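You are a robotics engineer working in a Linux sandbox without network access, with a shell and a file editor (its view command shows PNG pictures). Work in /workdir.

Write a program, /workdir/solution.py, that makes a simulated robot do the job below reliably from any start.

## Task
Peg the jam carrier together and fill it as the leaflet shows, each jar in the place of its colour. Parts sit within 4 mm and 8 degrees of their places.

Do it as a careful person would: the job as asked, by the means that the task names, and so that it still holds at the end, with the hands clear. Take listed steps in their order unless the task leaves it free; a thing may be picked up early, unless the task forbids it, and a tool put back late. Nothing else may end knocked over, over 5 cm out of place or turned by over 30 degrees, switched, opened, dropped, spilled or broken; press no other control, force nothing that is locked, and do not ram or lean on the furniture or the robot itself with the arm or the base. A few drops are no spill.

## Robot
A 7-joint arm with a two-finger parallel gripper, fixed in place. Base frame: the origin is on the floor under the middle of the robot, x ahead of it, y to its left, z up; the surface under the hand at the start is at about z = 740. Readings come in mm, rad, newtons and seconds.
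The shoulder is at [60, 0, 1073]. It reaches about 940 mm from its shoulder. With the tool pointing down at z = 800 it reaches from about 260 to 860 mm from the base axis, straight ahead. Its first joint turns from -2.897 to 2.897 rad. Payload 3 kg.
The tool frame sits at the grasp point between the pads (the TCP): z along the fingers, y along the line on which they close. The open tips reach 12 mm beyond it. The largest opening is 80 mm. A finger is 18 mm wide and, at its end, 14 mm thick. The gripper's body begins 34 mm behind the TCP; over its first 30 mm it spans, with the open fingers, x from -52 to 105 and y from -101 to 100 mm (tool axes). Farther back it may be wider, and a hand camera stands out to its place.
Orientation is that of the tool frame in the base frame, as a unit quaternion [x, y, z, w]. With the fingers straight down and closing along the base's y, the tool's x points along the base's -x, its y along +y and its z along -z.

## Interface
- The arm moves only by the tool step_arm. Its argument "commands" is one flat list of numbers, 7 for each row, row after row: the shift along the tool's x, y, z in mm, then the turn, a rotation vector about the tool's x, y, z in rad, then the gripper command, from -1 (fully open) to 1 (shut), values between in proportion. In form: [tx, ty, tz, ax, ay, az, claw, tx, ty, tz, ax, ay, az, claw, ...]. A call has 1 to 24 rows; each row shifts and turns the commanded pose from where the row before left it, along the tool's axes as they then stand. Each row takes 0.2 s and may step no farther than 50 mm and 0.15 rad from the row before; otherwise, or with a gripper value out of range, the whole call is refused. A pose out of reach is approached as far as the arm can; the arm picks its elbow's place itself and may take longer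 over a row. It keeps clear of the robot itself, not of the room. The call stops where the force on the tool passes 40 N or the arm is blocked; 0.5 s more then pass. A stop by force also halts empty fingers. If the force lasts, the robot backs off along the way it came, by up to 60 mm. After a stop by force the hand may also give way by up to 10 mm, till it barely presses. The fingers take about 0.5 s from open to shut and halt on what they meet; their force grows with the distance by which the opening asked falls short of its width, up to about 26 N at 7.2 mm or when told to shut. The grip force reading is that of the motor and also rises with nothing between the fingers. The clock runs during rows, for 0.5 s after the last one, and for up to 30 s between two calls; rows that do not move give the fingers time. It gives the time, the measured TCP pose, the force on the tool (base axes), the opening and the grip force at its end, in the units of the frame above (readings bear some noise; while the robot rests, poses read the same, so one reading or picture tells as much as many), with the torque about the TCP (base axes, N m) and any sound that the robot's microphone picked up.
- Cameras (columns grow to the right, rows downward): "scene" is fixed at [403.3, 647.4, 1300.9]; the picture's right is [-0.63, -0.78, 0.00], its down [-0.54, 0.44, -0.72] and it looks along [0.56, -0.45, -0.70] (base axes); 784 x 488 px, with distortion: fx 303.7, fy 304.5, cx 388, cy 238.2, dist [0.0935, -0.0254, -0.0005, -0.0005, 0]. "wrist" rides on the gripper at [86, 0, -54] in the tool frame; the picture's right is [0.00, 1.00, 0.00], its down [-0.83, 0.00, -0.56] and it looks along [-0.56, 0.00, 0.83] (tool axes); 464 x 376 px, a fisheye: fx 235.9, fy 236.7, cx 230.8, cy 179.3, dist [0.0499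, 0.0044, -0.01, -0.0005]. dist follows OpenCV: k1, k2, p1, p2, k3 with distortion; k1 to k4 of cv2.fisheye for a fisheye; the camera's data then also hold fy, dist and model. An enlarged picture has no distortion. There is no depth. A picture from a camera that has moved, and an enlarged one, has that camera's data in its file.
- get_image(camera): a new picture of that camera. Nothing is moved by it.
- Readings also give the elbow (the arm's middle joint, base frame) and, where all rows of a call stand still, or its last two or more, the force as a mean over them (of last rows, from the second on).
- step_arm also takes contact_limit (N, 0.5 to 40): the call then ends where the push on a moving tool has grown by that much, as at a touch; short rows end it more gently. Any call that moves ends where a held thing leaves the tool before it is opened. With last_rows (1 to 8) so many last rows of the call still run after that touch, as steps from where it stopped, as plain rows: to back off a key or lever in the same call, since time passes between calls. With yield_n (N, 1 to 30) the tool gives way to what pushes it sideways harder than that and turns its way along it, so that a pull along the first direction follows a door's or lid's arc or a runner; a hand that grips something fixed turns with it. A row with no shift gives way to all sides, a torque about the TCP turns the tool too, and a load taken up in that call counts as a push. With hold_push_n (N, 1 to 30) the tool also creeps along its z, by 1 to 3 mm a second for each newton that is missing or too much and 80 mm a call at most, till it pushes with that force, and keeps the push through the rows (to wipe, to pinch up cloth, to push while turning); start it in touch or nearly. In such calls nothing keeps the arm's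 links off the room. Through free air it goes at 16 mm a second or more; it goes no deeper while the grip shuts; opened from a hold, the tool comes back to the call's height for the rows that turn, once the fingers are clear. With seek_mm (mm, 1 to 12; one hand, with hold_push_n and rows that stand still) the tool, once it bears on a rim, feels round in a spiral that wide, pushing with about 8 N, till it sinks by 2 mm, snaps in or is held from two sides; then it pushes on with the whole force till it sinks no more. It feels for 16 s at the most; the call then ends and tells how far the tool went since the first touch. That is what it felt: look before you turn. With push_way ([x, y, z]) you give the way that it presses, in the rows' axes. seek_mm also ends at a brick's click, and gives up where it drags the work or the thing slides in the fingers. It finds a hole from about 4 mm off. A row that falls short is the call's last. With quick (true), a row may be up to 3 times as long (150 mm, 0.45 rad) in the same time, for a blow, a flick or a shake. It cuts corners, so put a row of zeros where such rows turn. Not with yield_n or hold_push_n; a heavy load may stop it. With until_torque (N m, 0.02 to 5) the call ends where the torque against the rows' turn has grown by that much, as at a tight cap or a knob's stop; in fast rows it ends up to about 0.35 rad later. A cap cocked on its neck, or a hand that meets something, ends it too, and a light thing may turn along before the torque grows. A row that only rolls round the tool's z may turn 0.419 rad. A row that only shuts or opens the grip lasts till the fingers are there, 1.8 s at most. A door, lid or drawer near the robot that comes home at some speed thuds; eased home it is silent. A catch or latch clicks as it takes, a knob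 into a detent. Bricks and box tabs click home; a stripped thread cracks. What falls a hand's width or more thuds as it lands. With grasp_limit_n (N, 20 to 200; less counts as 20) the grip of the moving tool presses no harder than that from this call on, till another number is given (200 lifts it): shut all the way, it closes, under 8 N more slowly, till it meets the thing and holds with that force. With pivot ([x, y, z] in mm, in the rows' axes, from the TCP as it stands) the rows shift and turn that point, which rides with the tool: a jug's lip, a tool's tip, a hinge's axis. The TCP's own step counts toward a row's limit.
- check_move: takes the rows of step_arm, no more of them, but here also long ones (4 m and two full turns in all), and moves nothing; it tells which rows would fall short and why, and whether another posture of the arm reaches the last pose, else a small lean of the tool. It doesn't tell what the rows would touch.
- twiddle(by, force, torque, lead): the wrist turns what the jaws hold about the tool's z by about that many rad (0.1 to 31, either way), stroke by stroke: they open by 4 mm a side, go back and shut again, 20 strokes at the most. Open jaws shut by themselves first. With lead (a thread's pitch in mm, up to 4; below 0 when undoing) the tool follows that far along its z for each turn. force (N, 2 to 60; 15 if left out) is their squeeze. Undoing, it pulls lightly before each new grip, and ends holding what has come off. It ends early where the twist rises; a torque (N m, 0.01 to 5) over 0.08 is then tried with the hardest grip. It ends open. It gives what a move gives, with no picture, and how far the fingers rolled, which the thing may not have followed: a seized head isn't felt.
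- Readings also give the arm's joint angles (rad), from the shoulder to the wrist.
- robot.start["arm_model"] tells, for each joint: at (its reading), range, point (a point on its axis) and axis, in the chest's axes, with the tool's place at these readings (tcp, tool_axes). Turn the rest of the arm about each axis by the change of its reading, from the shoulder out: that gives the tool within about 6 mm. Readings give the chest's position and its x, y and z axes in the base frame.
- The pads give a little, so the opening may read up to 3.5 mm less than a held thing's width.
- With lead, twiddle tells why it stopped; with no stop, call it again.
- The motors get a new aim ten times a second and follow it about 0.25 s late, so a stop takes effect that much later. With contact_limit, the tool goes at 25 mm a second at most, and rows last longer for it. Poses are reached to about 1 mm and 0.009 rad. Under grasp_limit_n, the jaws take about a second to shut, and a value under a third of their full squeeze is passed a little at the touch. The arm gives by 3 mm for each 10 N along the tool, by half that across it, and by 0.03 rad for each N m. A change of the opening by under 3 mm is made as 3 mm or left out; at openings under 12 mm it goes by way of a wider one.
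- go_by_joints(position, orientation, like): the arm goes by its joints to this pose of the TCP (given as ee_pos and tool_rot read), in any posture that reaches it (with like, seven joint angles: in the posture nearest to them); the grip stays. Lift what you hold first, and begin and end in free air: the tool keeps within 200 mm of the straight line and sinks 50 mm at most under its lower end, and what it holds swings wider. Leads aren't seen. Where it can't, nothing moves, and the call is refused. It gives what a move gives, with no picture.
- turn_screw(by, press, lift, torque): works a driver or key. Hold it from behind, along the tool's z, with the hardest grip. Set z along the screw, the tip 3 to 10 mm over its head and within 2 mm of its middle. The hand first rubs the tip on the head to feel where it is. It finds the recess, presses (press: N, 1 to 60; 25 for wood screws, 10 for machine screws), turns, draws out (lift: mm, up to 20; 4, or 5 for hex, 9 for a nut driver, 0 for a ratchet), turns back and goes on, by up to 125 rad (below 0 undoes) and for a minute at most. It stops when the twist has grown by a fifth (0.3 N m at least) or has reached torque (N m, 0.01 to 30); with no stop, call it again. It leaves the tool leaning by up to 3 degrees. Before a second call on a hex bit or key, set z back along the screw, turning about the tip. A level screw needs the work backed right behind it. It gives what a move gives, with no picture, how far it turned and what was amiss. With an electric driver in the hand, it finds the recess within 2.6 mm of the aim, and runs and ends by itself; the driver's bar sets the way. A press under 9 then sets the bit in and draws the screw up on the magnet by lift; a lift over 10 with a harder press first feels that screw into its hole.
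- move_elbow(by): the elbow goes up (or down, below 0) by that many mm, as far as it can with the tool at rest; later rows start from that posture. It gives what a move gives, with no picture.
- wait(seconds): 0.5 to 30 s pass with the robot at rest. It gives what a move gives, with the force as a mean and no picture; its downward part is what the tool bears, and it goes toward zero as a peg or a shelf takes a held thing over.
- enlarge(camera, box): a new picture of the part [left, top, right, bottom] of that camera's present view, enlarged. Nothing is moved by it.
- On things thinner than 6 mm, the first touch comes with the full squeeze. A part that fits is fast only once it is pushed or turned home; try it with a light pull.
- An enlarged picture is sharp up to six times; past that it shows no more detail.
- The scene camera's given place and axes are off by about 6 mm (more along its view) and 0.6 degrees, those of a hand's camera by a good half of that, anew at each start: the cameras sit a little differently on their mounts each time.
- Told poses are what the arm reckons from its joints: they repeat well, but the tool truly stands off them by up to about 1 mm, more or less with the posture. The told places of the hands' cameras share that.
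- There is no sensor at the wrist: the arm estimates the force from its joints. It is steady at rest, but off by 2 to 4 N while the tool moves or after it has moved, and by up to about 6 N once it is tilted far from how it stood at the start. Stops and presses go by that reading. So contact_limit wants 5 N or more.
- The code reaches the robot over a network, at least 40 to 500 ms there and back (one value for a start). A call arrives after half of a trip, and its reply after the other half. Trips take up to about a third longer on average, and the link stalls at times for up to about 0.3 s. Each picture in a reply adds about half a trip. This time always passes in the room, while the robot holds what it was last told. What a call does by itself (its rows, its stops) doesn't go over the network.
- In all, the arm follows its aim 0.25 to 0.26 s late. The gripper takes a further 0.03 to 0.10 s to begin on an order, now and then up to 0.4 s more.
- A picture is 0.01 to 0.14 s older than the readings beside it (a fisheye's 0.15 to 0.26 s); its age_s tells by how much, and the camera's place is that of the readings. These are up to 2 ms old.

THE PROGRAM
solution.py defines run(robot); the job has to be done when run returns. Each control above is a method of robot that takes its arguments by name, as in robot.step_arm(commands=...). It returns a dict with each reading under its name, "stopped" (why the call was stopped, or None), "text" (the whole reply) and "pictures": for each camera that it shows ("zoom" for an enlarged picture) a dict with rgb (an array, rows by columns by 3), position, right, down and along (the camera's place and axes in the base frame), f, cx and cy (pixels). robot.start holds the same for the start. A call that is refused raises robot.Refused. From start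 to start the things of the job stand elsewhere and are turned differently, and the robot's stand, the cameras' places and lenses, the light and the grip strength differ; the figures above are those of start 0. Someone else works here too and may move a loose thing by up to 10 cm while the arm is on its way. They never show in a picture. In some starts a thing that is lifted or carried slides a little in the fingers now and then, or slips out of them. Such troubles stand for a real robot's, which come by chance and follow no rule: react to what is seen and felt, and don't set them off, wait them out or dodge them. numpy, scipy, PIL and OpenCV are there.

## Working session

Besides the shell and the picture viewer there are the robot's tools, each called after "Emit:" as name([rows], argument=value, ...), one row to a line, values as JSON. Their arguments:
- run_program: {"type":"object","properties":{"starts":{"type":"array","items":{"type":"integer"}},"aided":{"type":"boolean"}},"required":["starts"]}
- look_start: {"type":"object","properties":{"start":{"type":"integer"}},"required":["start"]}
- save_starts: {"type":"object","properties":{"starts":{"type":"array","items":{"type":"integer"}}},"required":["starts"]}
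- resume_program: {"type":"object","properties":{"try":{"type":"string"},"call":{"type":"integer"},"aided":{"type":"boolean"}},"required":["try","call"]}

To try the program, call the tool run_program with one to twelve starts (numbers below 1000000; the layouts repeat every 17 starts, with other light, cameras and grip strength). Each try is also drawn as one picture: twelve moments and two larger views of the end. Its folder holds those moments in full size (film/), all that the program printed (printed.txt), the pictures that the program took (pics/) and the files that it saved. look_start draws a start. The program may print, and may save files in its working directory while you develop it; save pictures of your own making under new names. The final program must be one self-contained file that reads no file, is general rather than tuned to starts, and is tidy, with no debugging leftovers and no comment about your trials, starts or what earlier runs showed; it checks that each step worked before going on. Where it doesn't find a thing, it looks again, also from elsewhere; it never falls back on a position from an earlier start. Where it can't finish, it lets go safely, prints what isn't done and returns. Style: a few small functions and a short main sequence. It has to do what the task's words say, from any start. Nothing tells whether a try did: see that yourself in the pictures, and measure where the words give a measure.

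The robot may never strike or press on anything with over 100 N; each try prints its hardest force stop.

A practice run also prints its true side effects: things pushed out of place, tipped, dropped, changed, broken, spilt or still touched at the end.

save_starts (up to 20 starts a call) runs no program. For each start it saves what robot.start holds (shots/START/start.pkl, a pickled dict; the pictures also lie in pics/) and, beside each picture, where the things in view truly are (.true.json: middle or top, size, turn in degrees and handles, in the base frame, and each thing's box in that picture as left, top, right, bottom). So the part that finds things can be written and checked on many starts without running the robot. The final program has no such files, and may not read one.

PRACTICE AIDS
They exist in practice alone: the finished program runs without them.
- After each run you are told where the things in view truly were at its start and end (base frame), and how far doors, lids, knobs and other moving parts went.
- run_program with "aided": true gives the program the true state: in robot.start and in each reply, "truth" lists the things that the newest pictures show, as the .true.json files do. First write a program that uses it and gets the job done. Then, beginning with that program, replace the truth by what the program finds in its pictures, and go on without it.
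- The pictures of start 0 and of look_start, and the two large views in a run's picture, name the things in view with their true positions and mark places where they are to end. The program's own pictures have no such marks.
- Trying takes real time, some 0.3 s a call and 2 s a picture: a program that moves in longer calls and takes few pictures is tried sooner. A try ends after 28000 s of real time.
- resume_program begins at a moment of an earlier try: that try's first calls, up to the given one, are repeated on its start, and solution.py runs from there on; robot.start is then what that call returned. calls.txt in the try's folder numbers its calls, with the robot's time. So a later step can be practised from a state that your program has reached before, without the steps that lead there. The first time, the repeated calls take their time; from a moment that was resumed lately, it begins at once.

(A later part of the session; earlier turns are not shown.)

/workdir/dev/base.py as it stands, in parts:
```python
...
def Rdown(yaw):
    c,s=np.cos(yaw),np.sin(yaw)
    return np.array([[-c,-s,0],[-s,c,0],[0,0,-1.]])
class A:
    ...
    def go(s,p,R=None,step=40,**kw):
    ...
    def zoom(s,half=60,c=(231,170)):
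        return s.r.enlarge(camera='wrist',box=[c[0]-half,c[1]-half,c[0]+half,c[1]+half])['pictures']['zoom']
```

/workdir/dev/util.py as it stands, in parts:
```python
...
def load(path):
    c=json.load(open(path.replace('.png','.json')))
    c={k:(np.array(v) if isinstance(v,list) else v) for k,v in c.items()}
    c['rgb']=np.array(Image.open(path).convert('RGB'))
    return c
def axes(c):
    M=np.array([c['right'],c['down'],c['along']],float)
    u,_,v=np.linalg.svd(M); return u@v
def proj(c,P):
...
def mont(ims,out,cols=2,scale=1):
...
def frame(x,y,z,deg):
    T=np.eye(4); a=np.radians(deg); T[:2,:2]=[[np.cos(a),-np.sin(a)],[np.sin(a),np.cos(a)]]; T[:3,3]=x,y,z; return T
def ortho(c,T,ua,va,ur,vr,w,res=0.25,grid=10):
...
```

View /workdir/m.png

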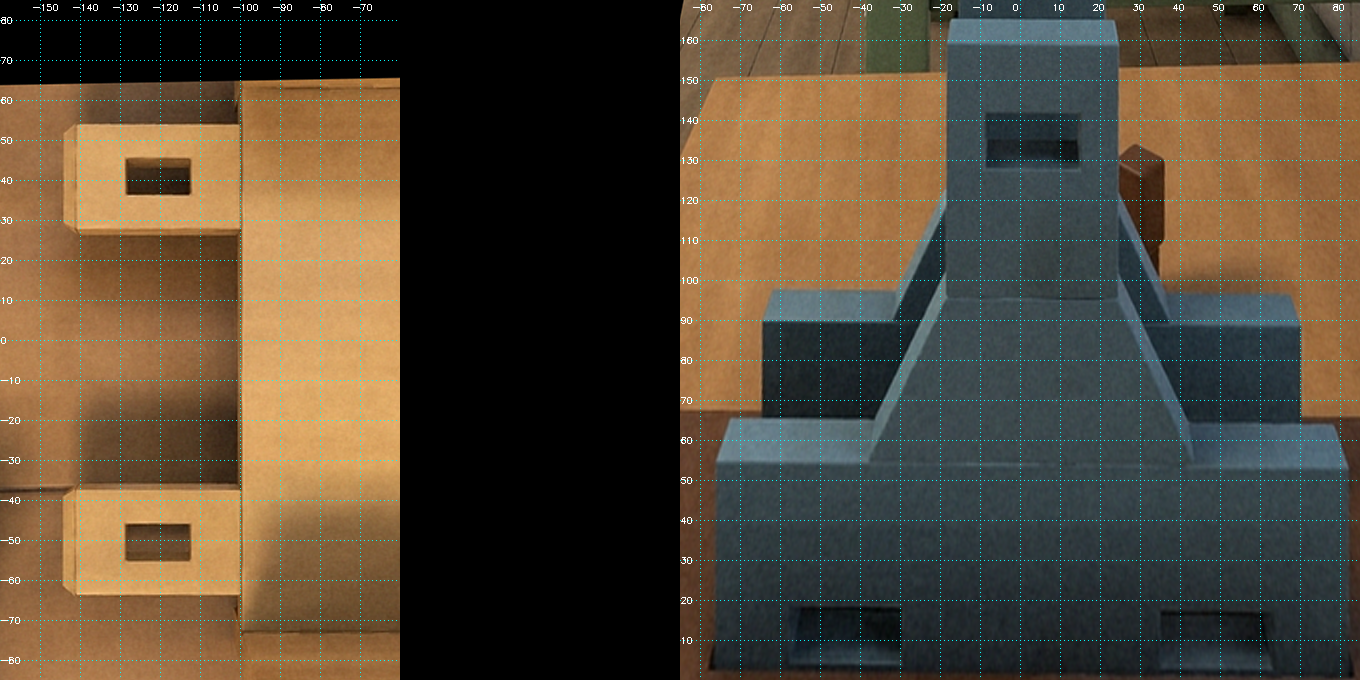

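View /workdir/m2.png

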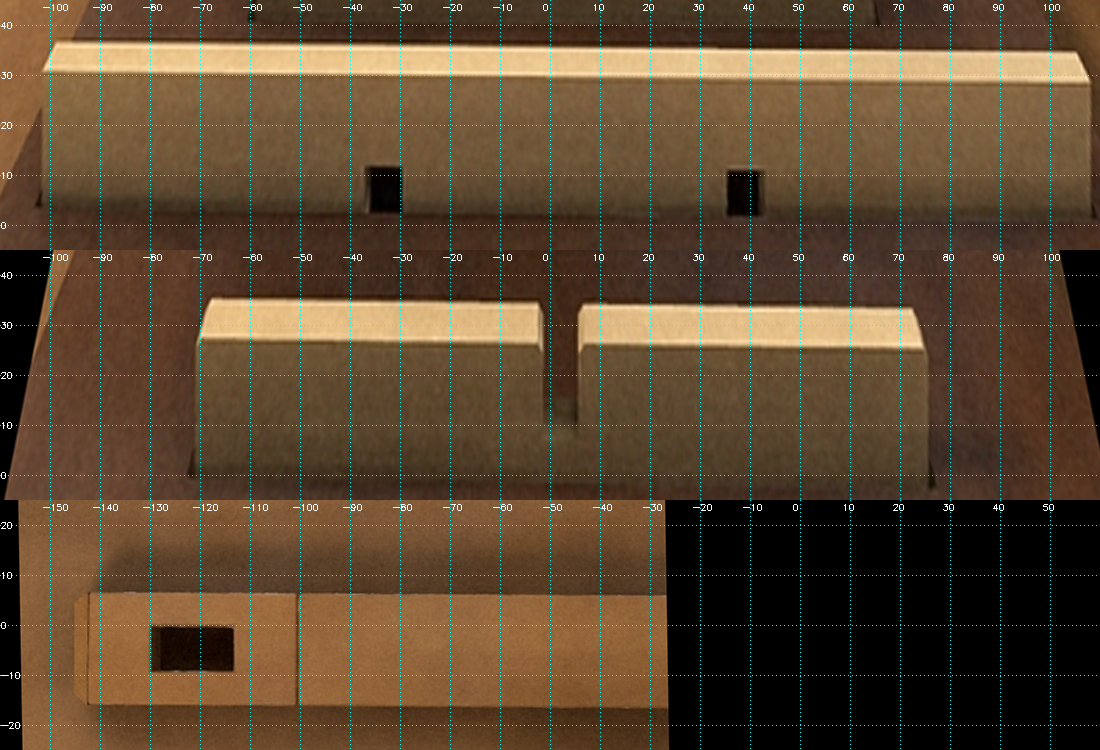

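```bash
cd /workdir/dev; cat > shapefit.py <<'E'
from util import *
from scipy.spatial.transform import Rotation as Rot
from scipy.optimize import least_squares
from scipy.ndimage import map_coordinates, gaussian_filter1d
def loft(ax,a0,r0,a1,r1):
    V=[]
    for a,(u0,u1,v0,v1) in ((a0,r0),(a1,r1)):
        for u,v in ((u0,v0),(u1,v0),(u1,v1),(u0,v1)):
            p=[u,v]; p.insert(ax,a); V.append(p)
    return np.array(V,float)
def box(x0,x1,y0,y1,z0,z1): return loft(2,z0,(x0,x1,y0,y1),z1,(x0,x1,y0,y1))
def mir(L,ax):
    s=np.ones(3); s[ax]=-1; return L+[v*s for v in L]
ED=np.array([(0,1),(1,2),(2,3),(3,0),(4,5),(5,6),(6,7),(7,4),(0,4),(1,5),(2,6),(3,7)])
FA=np.array([(0,1,2,3),(4,5,6,7),(0,1,5,4),(1,2,6,5),(2,3,7,6),(3,0,4,7)])
def planes(V):
    F=V[:,FA]; n=np.cross(F[:,:,2]-F[:,:,0],F[:,:,3]-F[:,:,1]); n/=np.linalg.norm(n,axis=-1,keepdims=True)
    c=F.mean(2); n*=np.sign(((c-V.mean(1)[:,None])*n).sum(-1))[...,None]
    return n,(n*c).sum(-1)
def inside(pl,P): return ((np.einsum('kfi,...i->...kf',pl[0],P)-pl[1]).max(-1)<1e-6).any(-1)
def blocked(pl,P,eye):
    d=eye-P; a=np.einsum('kfi,ni->nkf',pl[0],d); b=pl[1]-np.einsum('kfi,ni->nkf',pl[0],P)-0.03
    t=b/np.where(abs(a)<1e-9,1e-9,a)
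    lo=np.where(a<-1e-9,t,0).max(-1); hi=np.where(a>=-1e-9,t,1).min(-1)
    return (np.maximum(lo,0)<np.minimum(hi,1)).any(-1)
def samples(V,step):
    pl=planes(V); S=[]
    for k in range(len(V)):
        for i,j in ED:
            L=np.linalg.norm(V[k,i]-V[k,j]); n=int(max(1,L/step if L<30 else 30/step+(L-30)/step/3))
            if L>1.5: S+=[(k,i,j,(m+.5)/n) for m in range(n)]
    S=np.array(S); P,D=pts(V,S)
    u=np.cross(D,[.31,.57,.76]); u/=np.linalg.norm(u,axis=1)[:,None]; v=np.cross(D,u)
    a=(np.arange(24)+.37)*np.pi/12
    cnt=inside(pl,P[:,None]+.2*(u[:,None]*np.cos(a)[:,None]+v[:,None]*np.sin(a)[:,None])).sum(1)
    return S[(abs(cnt-12)>=1)&(cnt<23)]
def pts(V,S):
    k,i,j=S[:,:3].astype(int).T; D=V[k,j]-V[k,i]
    return V[k,i]+D*S[:,3:],D/np.linalg.norm(D,axis=1)[:,None]
def tongue(g,y0,y1,z0,z1,x0):
    ym=(y0+y1)/2
    return [box(x0,g['h0'],y0,y1,z0,z1),box(g['h0'],g['h1'],y0,ym-g['hw'],z0,z1),box(g['h0'],g['h1'],ym+g['hw'],y1,z0,z1),box(g['h1'],g['cx'],y0,y1,z0,z1),
      loft(0,g['cx'],(y0,y1,z0,z1),g['L'],(y0+g['cy'],y1-g['cy'],z0+g['cz'],z1-g['cz']))]
def trough(g):
    X=g['X']
    q=tongue(g,g['ty']-g['tw'],g['ty']+g['tw'],g['f0'],g['f1'],X)+[box(g['g']+g['gw'],X,g['wi'],g['wg'],g['f1'],g['H'])]
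    w=mir(q,0)+[box(-X,X,g['wg'],g['W'],0,g['H']),box(-g['g']+g['gw'],g['g']-g['gw'],g['wi'],g['wg'],g['f1'],g['H'])]
    return np.array(mir(w,1)+[box(-X,X,-g['wg'],g['wg'],g['f0'],g['f1'])])
def bar(g): return np.array(mir(tongue(g,-g['w'],g['w'],0,g['t'],0),0))
def board(g):
    t=g['t']; b=lambda y0,y1,z0,z1:box(-t,t,y0,y1,z0,z1)
    y0,y1=g['ty']-g['tw'],g['ty']+g['tw']
    return np.array(mir([b(y1,g['W'],g['m0'],g['m1']),b(g['sw'],g['n'],g['s0'],g['s1'])],1)+[b(-g['W'],g['W'],0,g['m0']),b(-y0,y0,g['m0'],g['m1']),b(-g['W'],g['W'],g['m1'],g['sh']),
      loft(2,g['sh'],(-t,t,-g['a'],g['a']),g['nz'],(-t,t,-g['n'],g['n'])),b(-g['n'],g['n'],g['nz'],g['s0']),b(-g['n'],g['n'],g['s1'],g['H'])])
def short(g):
    t=g['t']; return np.array(mir([box(-t,t,g['n'],g['W'],g['nz'],g['H'])],1)+[box(-t,t,-g['W'],g['W'],0,g['nz'])])
def long_(g):
    t=g['t']; return np.array(mir([box(g['g']+g['n'],g['W'],-t,t,0,g['nz'])],0)+[box(-g['g']+g['n'],g['g']-g['n'],-t,t,0,g['nz']),box(-g['W'],g['W'],-t,t,g['nz'],g['H'])])
def rack(g): return np.array([box(-g['X'],g['X'],-g['Y'],g['Y'],0,g['H'])])
def peg(g):
    return np.array([box(-g['a'],g['a'],-g['b'],g['b'],g['z'],g['H']),box(g['x0'],g['x1'],-g['y'],g['y'],g['c'],g['z']),
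      loft(2,0,(g['tx0'],g['tx1'],-g['ty'],g['ty']),g['c'],(g['x0'],g['x1'],-g['y'],g['y']))])
def corrected(c,h):
    M=axes(c); o=dict(c); o['position']=c['position']+h[:3]@M
    M2=Rot.from_rotvec(np.array(h[3:])*0.01).as_matrix().T@M
    o['right'],o['down'],o['along']=M2; return o
def search(img,uv,nrm,W):
    s=np.arange(-W-2,W+2.01,.5); tg=nrm[:,::-1]*[1,-1]
    q=uv[:,None,None]+s[None,:,None,None]*nrm[:,None,None]+np.array([-1.5,0,1.5])[None,None,:,None]*tg[:,None,None]
    pr=cv2.remap(img,q[...,0].reshape(len(uv),-1).astype(np.float32),q[...,1].reshape(len(uv),-1).astype(np.float32),cv2.INTER_CUBIC).reshape(q.shape[:3]+(3,)).mean(2)
    g=np.linalg.norm(gaussian_filter1d(pr,1.4,axis=1,order=1),axis=-1)*2
    pk=(g[:,1:-1]>=g[:,:-2])&(g[:,1:-1]>g[:,2:])
    sc=np.where(pk&(abs(s[1:-1])<=W),np.minimum(g[:,1:-1],25)*np.exp(-.5*(s[1:-1]/W*1.3)**2),0); k=sc.argmax(1)+1; r=np.arange(len(uv))
    a,b,c=g[r,k-1],g[r,k],g[r,k+1]
    return s[k]+.25*(a-c)/np.minimum(a-2*b+c,-1e-6),np.where(sc.max(1)>0,b,0)
def run(cams,objs,G,free,h,sched,views=None,percam=0.5,out=None):
    """objs: [name,shapefn,[x,y,z,yaw]]"""
    imgs=[np.sqrt(c['rgb'].astype(np.float32)*255) for c in cams]
    n=len(objs); dc=np.zeros((len(cams),3))
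    def unpack(x):
        g={k:dict(v) for k,v in G.items()}
        for (a,b),v in zip(free,x[6+3*n:]): g[a][b]=v
        return x[:6],[frame(x[6+3*i],x[7+3*i],objs[i][2][2],x[8+3*i]) for i in range(n)],g,x[6+3*n+len(free):].reshape(-1,3)
    x=np.r_[h,np.array([[o[2][0],o[2][1],o[2][3]] for o in objs]).ravel(),[G[a][b] for a,b in free],dc.ravel()]; x0=x.copy()
    def cam(i,h,dc): c=corrected(cams[i],h); c['position']=c['position']+dc[i]; return c
    for Wmm,shape in sched:
        h,T,g,dc=unpack(x); V=[o[1](g[o[0]]) for o in objs]; S=[samples(v,1.5) for v in V]
        pl=planes(np.concatenate([v@t[:3,:3].T+t[:3,3] for v,t in zip(V,T)]))
        obs=[]; vis=[]
        for ci in range(len(cams)):
            c=cam(ci,h,dc); im=cv2.resize(c['rgb'],None,fx=2,fy=2,interpolation=cv2.INTER_CUBIC)
            for oi in range(n):
                P,D=pts(V[oi],S[oi]); P=P@T[oi][:3,:3].T+T[oi][:3,3]; D=D@T[oi][:3,:3].T
                uv=proj(c,P); ok=(uv.min(1)>8)&(uv.max(1)<455)&((P-c['position'])@c['along']>50)
                if not ok.any(): continue
                ok[ok]=~blocked(pl,P[ok],c['position'])
                if not ok.any(): continue
                t=proj(c,P[ok]+D[ok]*.1)-uv[ok]; t/=np.linalg.norm(t,axis=1)[:,None]; nr=t[:,::-1]*[1,-1]
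                mm=np.linalg.norm(P[ok]-c['position'],axis=1).mean()/c['f']
                d,st=search(imgs[ci],uv[ok],nr,max(1.5,Wmm/mm)); k=st>2.0
                obs.append((ci,oi,S[oi][ok][k],(uv[ok]+nr*d[:,None])[k],nr[k],np.minimum(st[k],10)/10*mm))
                for q in uv[ok]: cv2.circle(im,tuple(int(round(a*2+.5)) for a in q),0,(0,255,0),-1)
            vis.append(im)
        def res(x):
            h,T,g,dc=unpack(x); V=[o[1](g[o[0]]) for o in objs]; C=[cam(i,h,dc) for i in range(len(cams))]; r=[]
            for ci,oi,s,q,nr,w in obs:
                if len(s): r.append(((proj(C[ci],pts(V[oi],s)[0]@T[oi][:3,:3].T+T[oi][:3,3])-q)*nr).sum(1)*w)
            return np.concatenate(r)
        prior=np.r_[np.full(6,.05),np.full(3*n,.01),np.full(len(free),.3 if shape else 300),np.full(dc.size,1.5/percam if shape else 300)]
        for it in range(3):
            r=res(x); J=np.array([(res(x+e*1e-3)-r)/1e-3 for e in np.eye(len(x))]).T
            dx=np.zeros(len(x))
            for k in range(10):
                w=1/(1+((r+J@dx)/(Wmm/4))**2)
                dx=-np.linalg.solve(J.T@(J*w[:,None])+np.diag(prior**2),J.T@(r*w)+prior**2*(x-x0))
            x=x+dx
            if it==0: break
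        print(Wmm,len(r),np.median(abs(r+J@dx)).round(3),x[:6].round(2))
    h,T,g,dc=unpack(x)
    for k in g: print(k,{a:round(float(b),2) for a,b in g[k].items()})
    print(x[6:6+3*n].reshape(-1,3).round(2)); print(dc.round(2))
    return h,T,g,vis
G=dict(trough=dict(X=102,L=146,cx=143,cy=2,cz=2,h0=114.5,h1=130.5,hw=4.5,ty=45,tw=13,f0=12,f1=24,g=34.5,gw=3.6,wi=67,wg=71,W=77,H=60),
 bar=dict(L=146,cx=143,cy=2,cz=2,h0=114.5,h1=130.5,hw=4.5,w=11,t=12),
 board=dict(t=6,ty=45,tw=13.7,W=77,m0=11.3,m1=24.7,sw=11.6,n=21,s0=133,s1=147,sh=60,a=40,nz=100,H=162),
 short=dict(t=3,n=3.6,W=70.5,nz=18,H=36),long=dict(t=3,g=34.5,n=3.6,W=101,nz=18,H=36),rack=dict(X=112,Y=112,H=12),
 peg=dict(a=7.5,b=7.5,z=20,H=53,x0=-7.5,x1=7.5,y=4,c=3,tx0=-5.5,tx1=5.5,ty=2.5))
E
cat > f1.py <<'E'
from shapefit import *
f=[load(p) for p in sorted(glob.glob('../runs/005_start0/pics/*zoom.png'))]
cams=[f[i] for i in (0,1,2,3,13,7,8,9,10,11)]
objs=[['trough',trough,[583,99,740,-91]],['bar',bar,[468,-191,740,-91]],['board',board,[519,469,745,-93]],['board',board,[522,511,745,-93]],['short',short,[517,426,745,-93]],['short',short,[515,386,745,-93]],['long',long_,[512,346,745,-3]],['rack',rack,[517,428,740,-93]]]
free=[(a,b) for a in G for b in G[a] if a!='peg' and (a,b) not in [('trough','L'),('bar','L')]]
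h,T,g,vis=run(cams,objs,G,free,[0,-4,0,0,0,0],[(6,0),(5,0),(4,0),(3,0),(2.5,1),(2,1),(1.5,1),(1,1),(.8,1),(.6,1)])
pickle.dump((h,T,g),open('f1.pkl','wb'))
mont([vis[i] for i in (1,2,5,7)],'../m.png',2,0.8)
E
time python3 f1.py
```

```text
6 12169 1.302 [ 0.71 -3.34  1.08 -0.22 -0.01  0.18]
5 11987 0.957 [ 0.94 -3.48  1.8  -0.52  0.02  0.24]
4 11878 0.718 [ 1.37 -4.26  2.01 -0.89 -0.06  0.15]
3 11559 0.568 [ 1.77 -4.35  1.95 -0.97 -0.16  0.05]
2.5 11439 0.427 [ 1.73 -4.24  2.28 -0.97 -0.13 -0.07]
2 10987 0.323 [ 1.82 -4.08  2.16 -1.02 -0.07 -0.16]
1.5 10340 0.225 [ 2.08 -4.01  2.15 -1.07 -0.09 -0.18]
1 9558 0.178 [ 2.28 -4.1   2.39 -1.11 -0.12 -0.16]
0.8 9257 0.155 [ 2.34 -4.03  2.44 -1.1  -0.12 -0.18]
0.6 9012 0.15 [ 2.44 -4.14  2.37 -1.14 -0.14 -0.18]
trough {'X': 102.47, 'L': 146.0, 'cx': 143.05, 'cy': 0.02, 'cz': -0.25, 'h0': 115.16, 'h1': 130.89, 'hw': 3.14, 'ty': 45.85, 'tw': 12.17, 'f0': 14.01, 'f1': 24.75, 'g': 35.57, 'gw': 2.68, 'wi': 66.76, 'wg': 71.65, 'W': 75.88, 'H': 60.92}
bar {'L': 146.0, 'cx': 145.32, 'cy': 2.73, 'cz': 0.01, 'h0': 115.15, 'h1': 132.62, 'hw': 4.41, 'w': 11.62, 't': 7.62}
board {'t': 6.01, 'ty': 45.25, 'tw': 13.04, 'W': 78.75, 'm0': 13.32, 'm1': 23.64, 'sw': 11.71, 'n': 21.48, 's0': 132.73, 's1': 146.71, 'sh': 62.1, 'a': 39.53, 'nz': 100.5, 'H': 163.13}
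short {'t': 3.04, 'n': 3.43, 'W': 71.72, 'nz': 18.1, 'H': 36.74}
long {'t': 2.44, 'g': 32.81, 'n': 3.59, 'W': 100.86, 'nz': 17.9, 'H': 35.37}
rack {'X': 112.15, 'Y': 110.01, 'H': 15.13}
peg {'a': 7.5, 'b': 7.5, 'z': 20.0, 'H': 53.0, 'x0': -7.5, 'x1': 7.5, 'y': 4.0, 'c': 3.0, 'tx0': -5.5, 'tx1': 5.5, 'ty': 2.5}
[[ 583.59   99.54  -91.05]
 [ 468.68 -191.67  -91.23]
 [ 520.17  469.9   -93.55]
 [ 522.69  513.01  -93.45]
 [ 517.33  424.18  -93.53]
 [ 514.91  384.38  -93.48]
 [ 509.44  345.27   -3.48]
 [ 517.76  429.54  -93.44]]
[[ 0.28  0.37 -0.26]
 [-0.44  0.24  0.03]
 [-0.29  0.02 -0.15]
 [ 0.19 -0.39  0.17]
 [ 0.04 -0.2   0.17]
 [ 0.18 -0.09 -0.1 ]
 [-0.11  0.11  0.11]
 [ 0.14 -0.04  0.01]
 [-0.08 -0.05  0.01]
 [ 0.09  0.04  0.01]]
real	0m14.448s
user	0m14.878s
sys	0m1.285s
```

View /workdir/m.png

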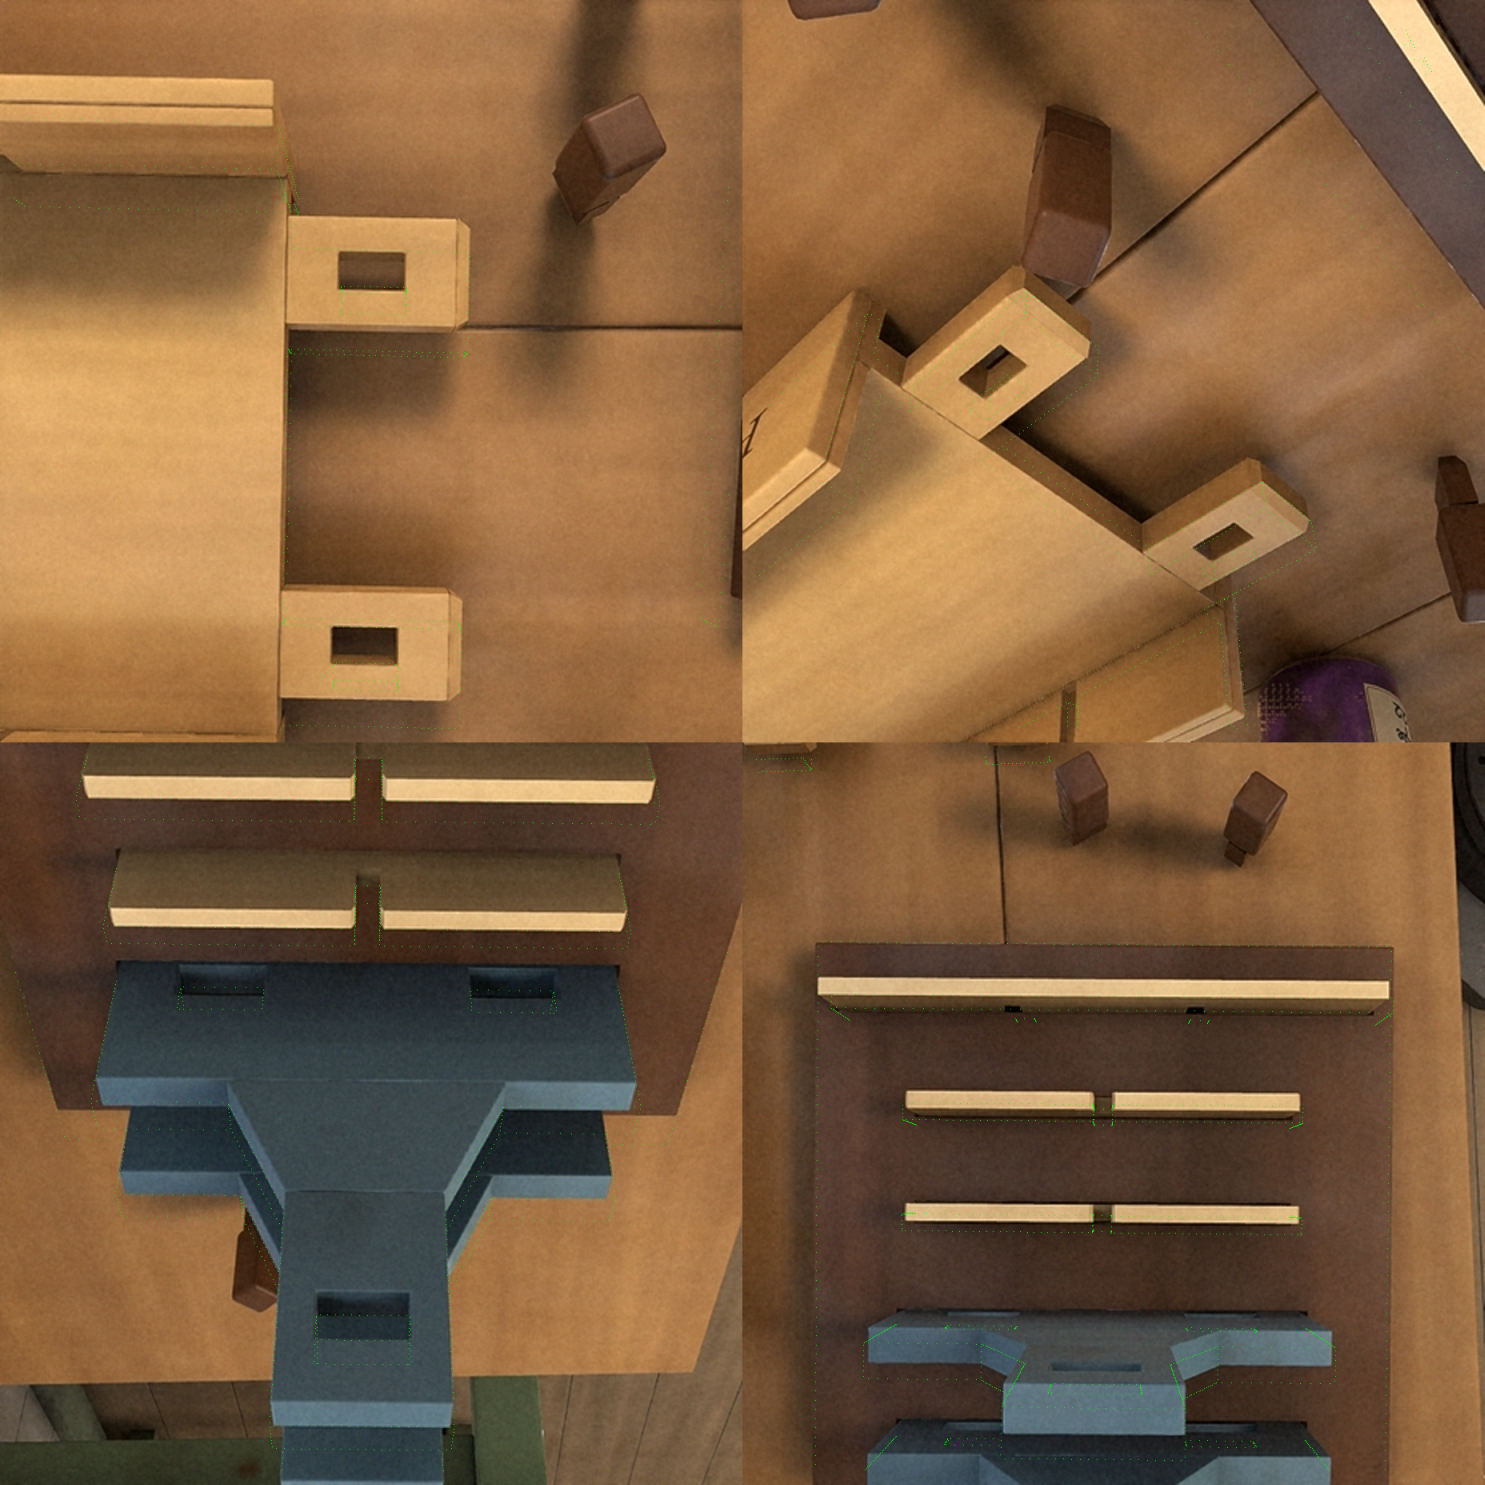

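```bash
cd /workdir/dev; python3 - <<'E'
s=open('shapefit.py').read()
s=s.replace("def run(","""def shift(img,uv,nr,R):
    b=cv2.GaussianBlur(img,(0,0),1.5); gx=cv2.Sobel(b,-1,1,0)/8; gy=cv2.Sobel(b,-1,0,1)/8
    a=np.arctan2(nr[:,1],nr[:,0])%np.pi; k=np.round(a/np.pi*8).astype(int)%8; R=int(R)
    sc=np.zeros((2*R+1,2*R+1))
    for j in range(8):
        c,s=np.cos(j*np.pi/8),np.sin(j*np.pi/8)
        m=np.maximum(0,np.linalg.norm(gx*c+gy*s,axis=-1)-np.linalg.norm(gy*c-gx*s,axis=-1)); m=np.pad(m/(m+3),R)
        for x,y in np.round(uv[k==j]).astype(int): sc+=m[y:y+2*R+1,x:x+2*R+1]
    y,x=np.unravel_index(sc.argmax(),sc.shape); return np.array([x-R,y-R])
def run(""")
s=s.replace("for Wmm,shape in sched:","for Wmm,shape,*co in sched:")
s=s.replace("                d,st=search(imgs[ci],uv[ok],nr","""                if co:
                    if ok.sum()<250 or objs[oi][0]=='rack': continue
                    uv=uv+shift(imgs[ci],uv[ok],nr,co[0]/mm)
                d,st=search(imgs[ci],uv[ok],nr""")
s=s.replace("for q in uv[ok]: cv2.circle(im,tuple(int(round(a*2+.5)) for a in q),0,(0,255,0),-1)","for q in uv[ok]: cv2.circle(im,tuple(int(round(a*2+.5)) for a in q),1,(0,255,0),-1)")
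s=s.replace("w=1/(1+((r+J@dx)/(Wmm/4))**2)","w=1/(1+((r+J@dx)/(Wmm/4*max(1,8-k if co else 1)))**2)")
s=s.replace("o['right'],o['down'],o['along']=M2; return o","o['right'],o['down'],o['along']=M2; return o")
open('shapefit.py','w').write(s)
s=open('f1.py').read()
s=s.replace("[(6,0),(5,0),(4,0),(3,0),(2.5,1),(2,1),","[(2,0,12),(2,0,6),(2,0,3),(2,0),(2,1),(2,1),").replace("[0,-4,0,0,0,0]","[0,0,0,0,0,0]").replace("for i in (1,2,5,7)],'../m.png',2,0.8","for i in (1,2,5,7)],'../m.png',2,0.6")
open('f1.py','w').write(s)
E
time python3 f1.py
```

```text
2 7606 0.342 [ 1.85  1.75  4.87 -1.03  0.09 -0.56]
2 7680 0.295 [ 2.24  1.75  5.39 -1.02  0.   -0.5 ]
2 7657 0.287 [ 2.21  1.74  5.43 -1.02  0.01 -0.5 ]
2 12043 0.318 [ 2.43  1.99  5.42 -0.93 -0.01 -0.42]
2 12020 0.099 [ 1.92  2.12  6.01 -0.85  0.1  -0.36]
2 12122 0.095 [ 1.87  2.13  6.04 -0.84  0.11 -0.35]
1.5 12084 0.094 [ 1.88  2.16  6.04 -0.84  0.11 -0.36]
1 11911 0.086 [ 1.89  2.2   6.01 -0.83  0.11 -0.35]
0.8 11872 0.083 [ 1.91  2.22  5.98 -0.83  0.11 -0.35]
0.6 11824 0.081 [ 1.91  2.26  5.93 -0.83  0.11 -0.34]
trough {'X': 101.87, 'L': 146.0, 'cx': 142.44, 'cy': 1.91, 'cz': 1.63, 'h0': 114.41, 'h1': 130.62, 'hw': 4.55, 'ty': 45.03, 'tw': 12.89, 'f0': 12.17, 'f1': 23.77, 'g': 35.07, 'gw': 3.79, 'wi': 67.25, 'wg': 71.08, 'W': 76.84, 'H': 59.62}
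bar {'L': 146.0, 'cx': 142.67, 'cy': 1.89, 'cz': 1.73, 'h0': 114.48, 'h1': 130.55, 'hw': 4.44, 'w': 10.94, 't': 11.72}
board {'t': 5.84, 'ty': 45.07, 'tw': 13.69, 'W': 76.77, 'm0': 11.92, 'm1': 25.8, 'sw': 11.34, 'n': 20.84, 's0': 132.08, 's1': 145.47, 'sh': 60.44, 'a': 39.86, 'nz': 100.6, 'H': 162.05}
short {'t': 3.1, 'n': 3.38, 'W': 70.2, 'nz': 18.04, 'H': 36.62}
long {'t': 3.09, 'g': 34.45, 'n': 3.0, 'W': 101.12, 'nz': 18.72, 'H': 36.46}
rack {'X': 110.95, 'Y': 111.18, 'H': 12.69}
peg {'a': 7.5, 'b': 7.5, 'z': 20.0, 'H': 53.0, 'x0': -7.5, 'x1': 7.5, 'y': 4.0, 'c': 3.0, 'tx0': -5.5, 'tx1': 5.5, 'ty': 2.5}
[[ 583.19   99.37  -90.84]
 [ 467.41 -190.49  -91.14]
 [ 519.53  469.29  -93.35]
 [ 521.87  511.15  -93.3 ]
 [ 516.94  425.46  -93.3 ]
 [ 514.61  385.53  -93.32]
 [ 512.33  345.66   -3.3 ]
 [ 516.92  425.01  -93.32]]
[[ 0.1  -0.32 -0.18]
 [ 0.25 -0.02 -0.04]
 [-0.14  0.34 -0.04]
 [-0.02  0.11  0.34]
 [-0.3  -0.02 -0.23]
 [-0.03 -0.19 -0.39]
 [-0.14  0.03 -0.32]
 [ 0.14 -0.17  0.14]
 [-0.05  0.34  0.36]
 [ 0.2  -0.11 -0.01]]
real	0m15.038s
user	0m15.326s
sys	0m1.329s
```

View /workdir/m.png

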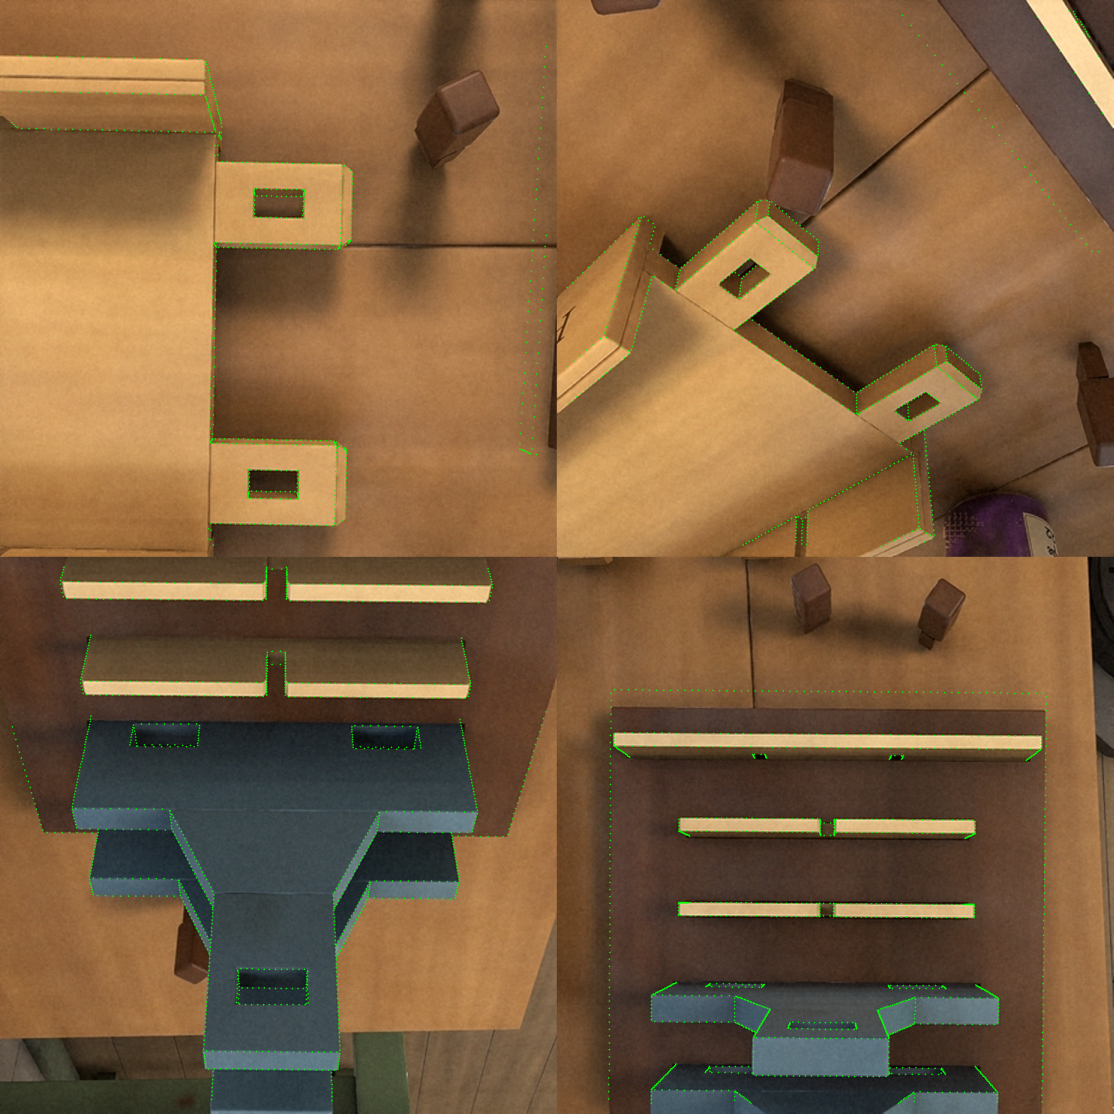

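```bash
cd /workdir/dev; cat > f2.py <<'E'
from shapefit import *
h,T,g=pickle.load(open('f1.pkl','rb'))
f=[load(p) for p in sorted(glob.glob('../runs/005_start0/pics/*zoom.png'))]
cams=[f[i] for i in (1,2,4,5,6,8,9)]
objs=[['peg',peg,[455,286,740,53]],['peg',peg,[516,276,740,-154]]]
free=[('peg',b) for b in G['peg']]
h,T,g,vis=run(cams,objs,G,free,h,[(2,0),(2,1),(2,1),(1.5,1),(1,1),(.8,1),(.6,1)])
mont([vis[i][150:750,200:700] for i in (2,3)]+[vis[5][100:700,300:800]],'../m.png',3,1)
E
python3 f2.py | grep -v -E "^(trough|bar|board|short|long|rack)"; cd ..; cat dev/base.py > solution.py; cat >> solution.py <<'E'
import sys; 
def run(robot):
    a=A(robot); d=np.radians
    sc=robot.start['pictures']['scene']
    a.go([500,300,1130],Rdown(0))
    for yaw,claw in ((51,-1),(141,-1),(-39,1)):
        a.claw=claw
        a.go([690,417,1130],Rdown(d(yaw))); a.last=robot.wait(seconds=1)
        q=np.array([sc['right'],sc['down'],sc['along']])@(a.p+[0,0,70]-sc['position']); u=sc['cx']+sc['f']*q[0]/q[2]; v=sc['cy']+sc['f']*q[1]/q[2]
        robot.enlarge(camera='scene',box=[int(u-130),0,int(u+130),int(v+100)])
        robot.get_image(camera='wrist')
        print(a.last['ee_pos'],a.last['tool_rot'],a.last['grip_width'])
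E
```

```text
2 1413 0.464 [ 3.02  0.24  3.37 -1.76 -0.12 -0.42]
2 1376 0.227 [ 2.27  0.29  5.43 -1.52  0.14 -0.41]
2 1461 0.21 [ 2.24  0.78  5.76 -1.32  0.12 -0.39]
1.5 1462 0.179 [ 2.16  1.14  5.77 -1.2   0.14 -0.45]
1 1469 0.138 [ 2.19  1.67  5.71 -1.01  0.12 -0.48]
0.8 1476 0.116 [ 2.18  2.05  5.68 -0.89  0.09 -0.45]
0.6 1466 0.102 [ 2.16  2.3   5.75 -0.8   0.07 -0.42]
peg {'a': 6.74, 'b': 7.01, 'z': 21.88, 'H': 52.8, 'x0': -7.38, 'x1': 7.39, 'y': 4.01, 'c': 6.41, 'tx0': -4.88, 'tx1': 4.71, 'ty': 2.22}
[[ 455.2   285.85   52.52]
 [ 516.33  275.69 -154.7 ]]
[[ 0.12 -0.13 -0.04]
 [-0.03  0.03 -0.03]
 [-0.12  0.1  -0.07]
 [ 0.02  0.05  0.03]
 [ 0.03 -0.01 -0.  ]
 [-0.06  0.04  0.06]
 [ 0.04 -0.09  0.  ]]
```

View /workdir/m.png

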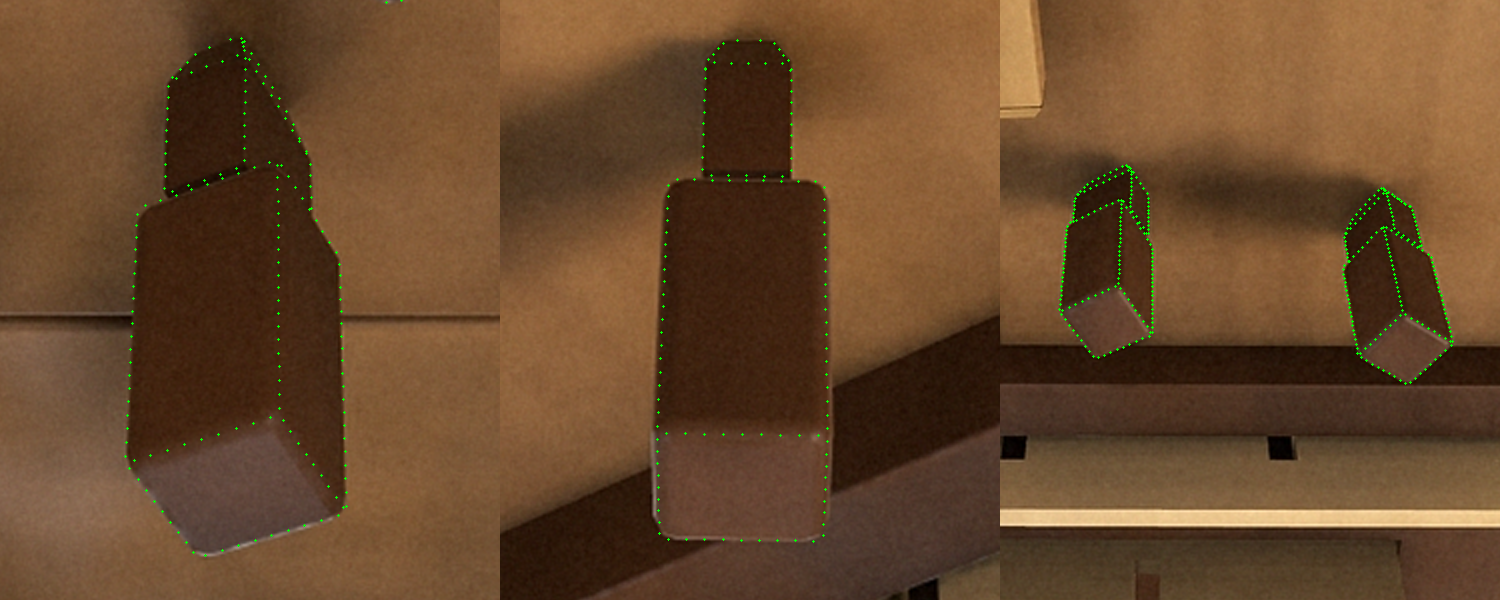

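Emit:
run_program(starts=[0])

```text
start 0: the program ran to its end; ended at 16 s after 13 calls; force stops 0; side effects: none; picture: runs/006_start0/film.png
truly, at the start (base frame, mm): carrier trough middle [583.0, 99.0, 770.0], turned -91.0 degrees; end board middle [522.0, 511.0, 826.0], turned -93.0 degrees; short divider middle [517.0, 426.0, 763.0], turned -93.0 degrees; end board middle [519.0, 469.0, 826.0], turned -93.0 degrees; short divider middle [515.0, 386.0, 763.0], turned -93.0 degrees; long divider middle [512.0, 346.0, 763.0], turned -3.0 degrees; handle bar middle [468.0, -191.0, 746.0], turned -91.0 degrees; peg middle [455.0, 286.0, 766.0], turned 53.0 degrees; peg middle [568.0, 594.0, 766.0], turned 44.0 degrees; peg middle [516.0, 276.0, 766.0], turned -154.0 degrees; peg middle [814.0, 412.0, 766.0], turned 160.0 degrees; peg middle [673.0, 276.0, 766.0], turned 144.0 degrees; peg middle [707.0, 306.0, 766.0], turned 98.0 degrees; strawberry jam jar middle [413.0, 83.0, 773.0], turned -170.0 degrees; strawberry jam jar middle [737.0, -209.0, 773.0], turned -100.0 degrees; peach jam jar middle [574.0, -199.0, 773.0], turned -63.0 degrees
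truly, at the end (base frame, mm): carrier trough middle [583.0, 99.0, 770.0], turned -91.0 degrees; end board middle [522.0, 511.0, 826.0], turned -93.0 degrees; short divider middle [517.0, 426.0, 763.0], turned -93.0 degrees; end board middle [519.0, 469.0, 826.0], turned -93.0 degrees; short divider middle [515.0, 386.0, 763.0], turned -93.0 degrees; long divider middle [512.0, 346.0, 763.0], turned -3.0 degrees; handle bar middle [468.0, -191.0, 746.0], turned -91.0 degrees; peg middle [455.0, 286.0, 766.0], turned 53.0 degrees; peg middle [568.0, 594.0, 766.0], turned 44.0 degrees; peg middle [516.0, 276.0, 766.0], turned -154.0 degrees; peg middle [814.0, 412.0, 766.0], turned 160.0 degrees; peg middle [673.0, 276.0, 766.0], turned 144.0 degrees; peg middle [707.0, 306.0, 766.0], turned 98.0 degrees; strawberry jam jar middle [413.0, 83.0, 773.0], turned -170.0 degrees; strawberry jam jar middle [737.0, -209.0, 773.0], turned -100.0 degrees; peach jam jar middle [574.0, -199.0, 773.0], turned -63.0 degrees
[689.7, 416.7, 1129.7] [-0.43, 0.903, 0.0, 0.0] 79.9
[690.0, 416.7, 1129.7] [0.943, -0.332, -0.001, -0.002] 79.9
[690.0, 416.6, 1129.4] [0.81, 0.586, 0.0, 0.0] 0.0
```

```bash
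cd /workdir/dev; python3 -c "
from util import *
from scipy.spatial.transform import Rotation as Rot
f=[load(p) for p in sorted(glob.glob('../runs/006_start0/pics/*zoom.png'))]
def TT(p,q):
    T=np.eye(4); T[:3,:3]=Rot.from_quat(q).as_matrix()@np.diag([1,-1,-1]); T[:3,3]=p; return T
A=TT([689.7, 416.7, 1129.7],[-0.43, 0.903, 0.0, 0.0]);B=TT([690.0, 416.7, 1129.7],[0.943, -0.332, -0.001, -0.002])
mont([ortho(f[0],A,0,2,(-130,130),(-40,200),0,0.4,20),ortho(f[1],B,1,2,(-130,130),(-40,200),0,0.4,20),f[2]['rgb'][:,100:700],load(sorted(glob.glob('../runs/006_start0/pics/*wrist.png'))[-1])['rgb']],'../m.png')
"
```

```text
(no output)
```

View /workdir/m.png

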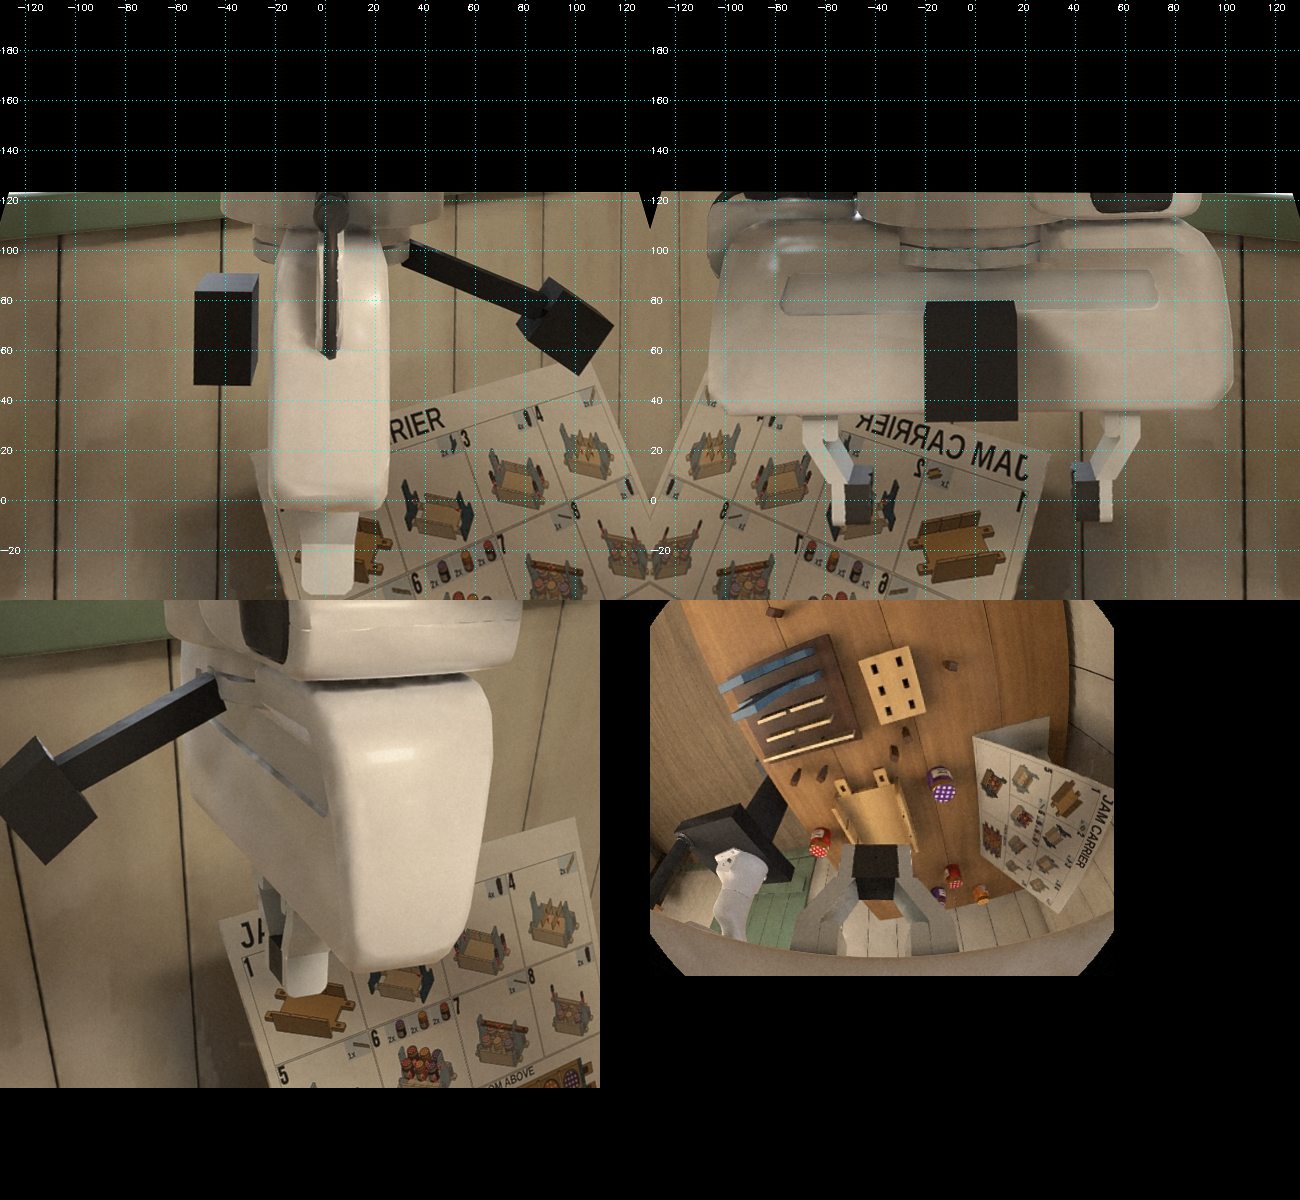

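```bash
cd /workdir/dev; python3 -c "
from util import *
P={0:(474,178),1:(292,180),2:(202,305),4:(286,170),5:(217,267),6:(178,334),7:(158,224),8:(450,244),9:(319,155),10:(268,240),11:(234,228),12:(338,325),13:(394,190),14:(382,224),15:(168,234),16:(319,196)}
o=[]
for s,(x,y) in P.items():
    im=load(f'../shots/{s}/pics/000_scene.png')['rgb'][y-42:y+42,x-42:x+42]
    im=cv2.resize(cv2.convertScaleAbs(im,alpha=1.7),None,fx=2.6,fy=2.6,interpolation=cv2.INTER_CUBIC); cv2.putText(im,str(s),(3,15),0,.6,(0,255,0),2); o.append(im)
mont(o,'../m.png',6)
"; grep -h -o '"foot_top_z": \[[0-9.]*' ../shots/*/pics/*.true.json | sort | uniq -c; grep -h -o '"tilt": [0-9.]*' ../shots/*/pics/*.true.json | sort | uniq -c; grep -E "747.0\]|==" ../layouts.txt | grep -B1 747 | cut -c1-50
```

```text
    374 "foot_top_z": [740.0
    170 "foot_top_z": [745.0
    542 "tilt": 0
      2 "tilt": 90
== 2 [233.0, 368.6, 1077.6] [-0.001, 1.0, 0.0, 0.0
    peg [329.0, 736.0, 747.0] -79.0 
```

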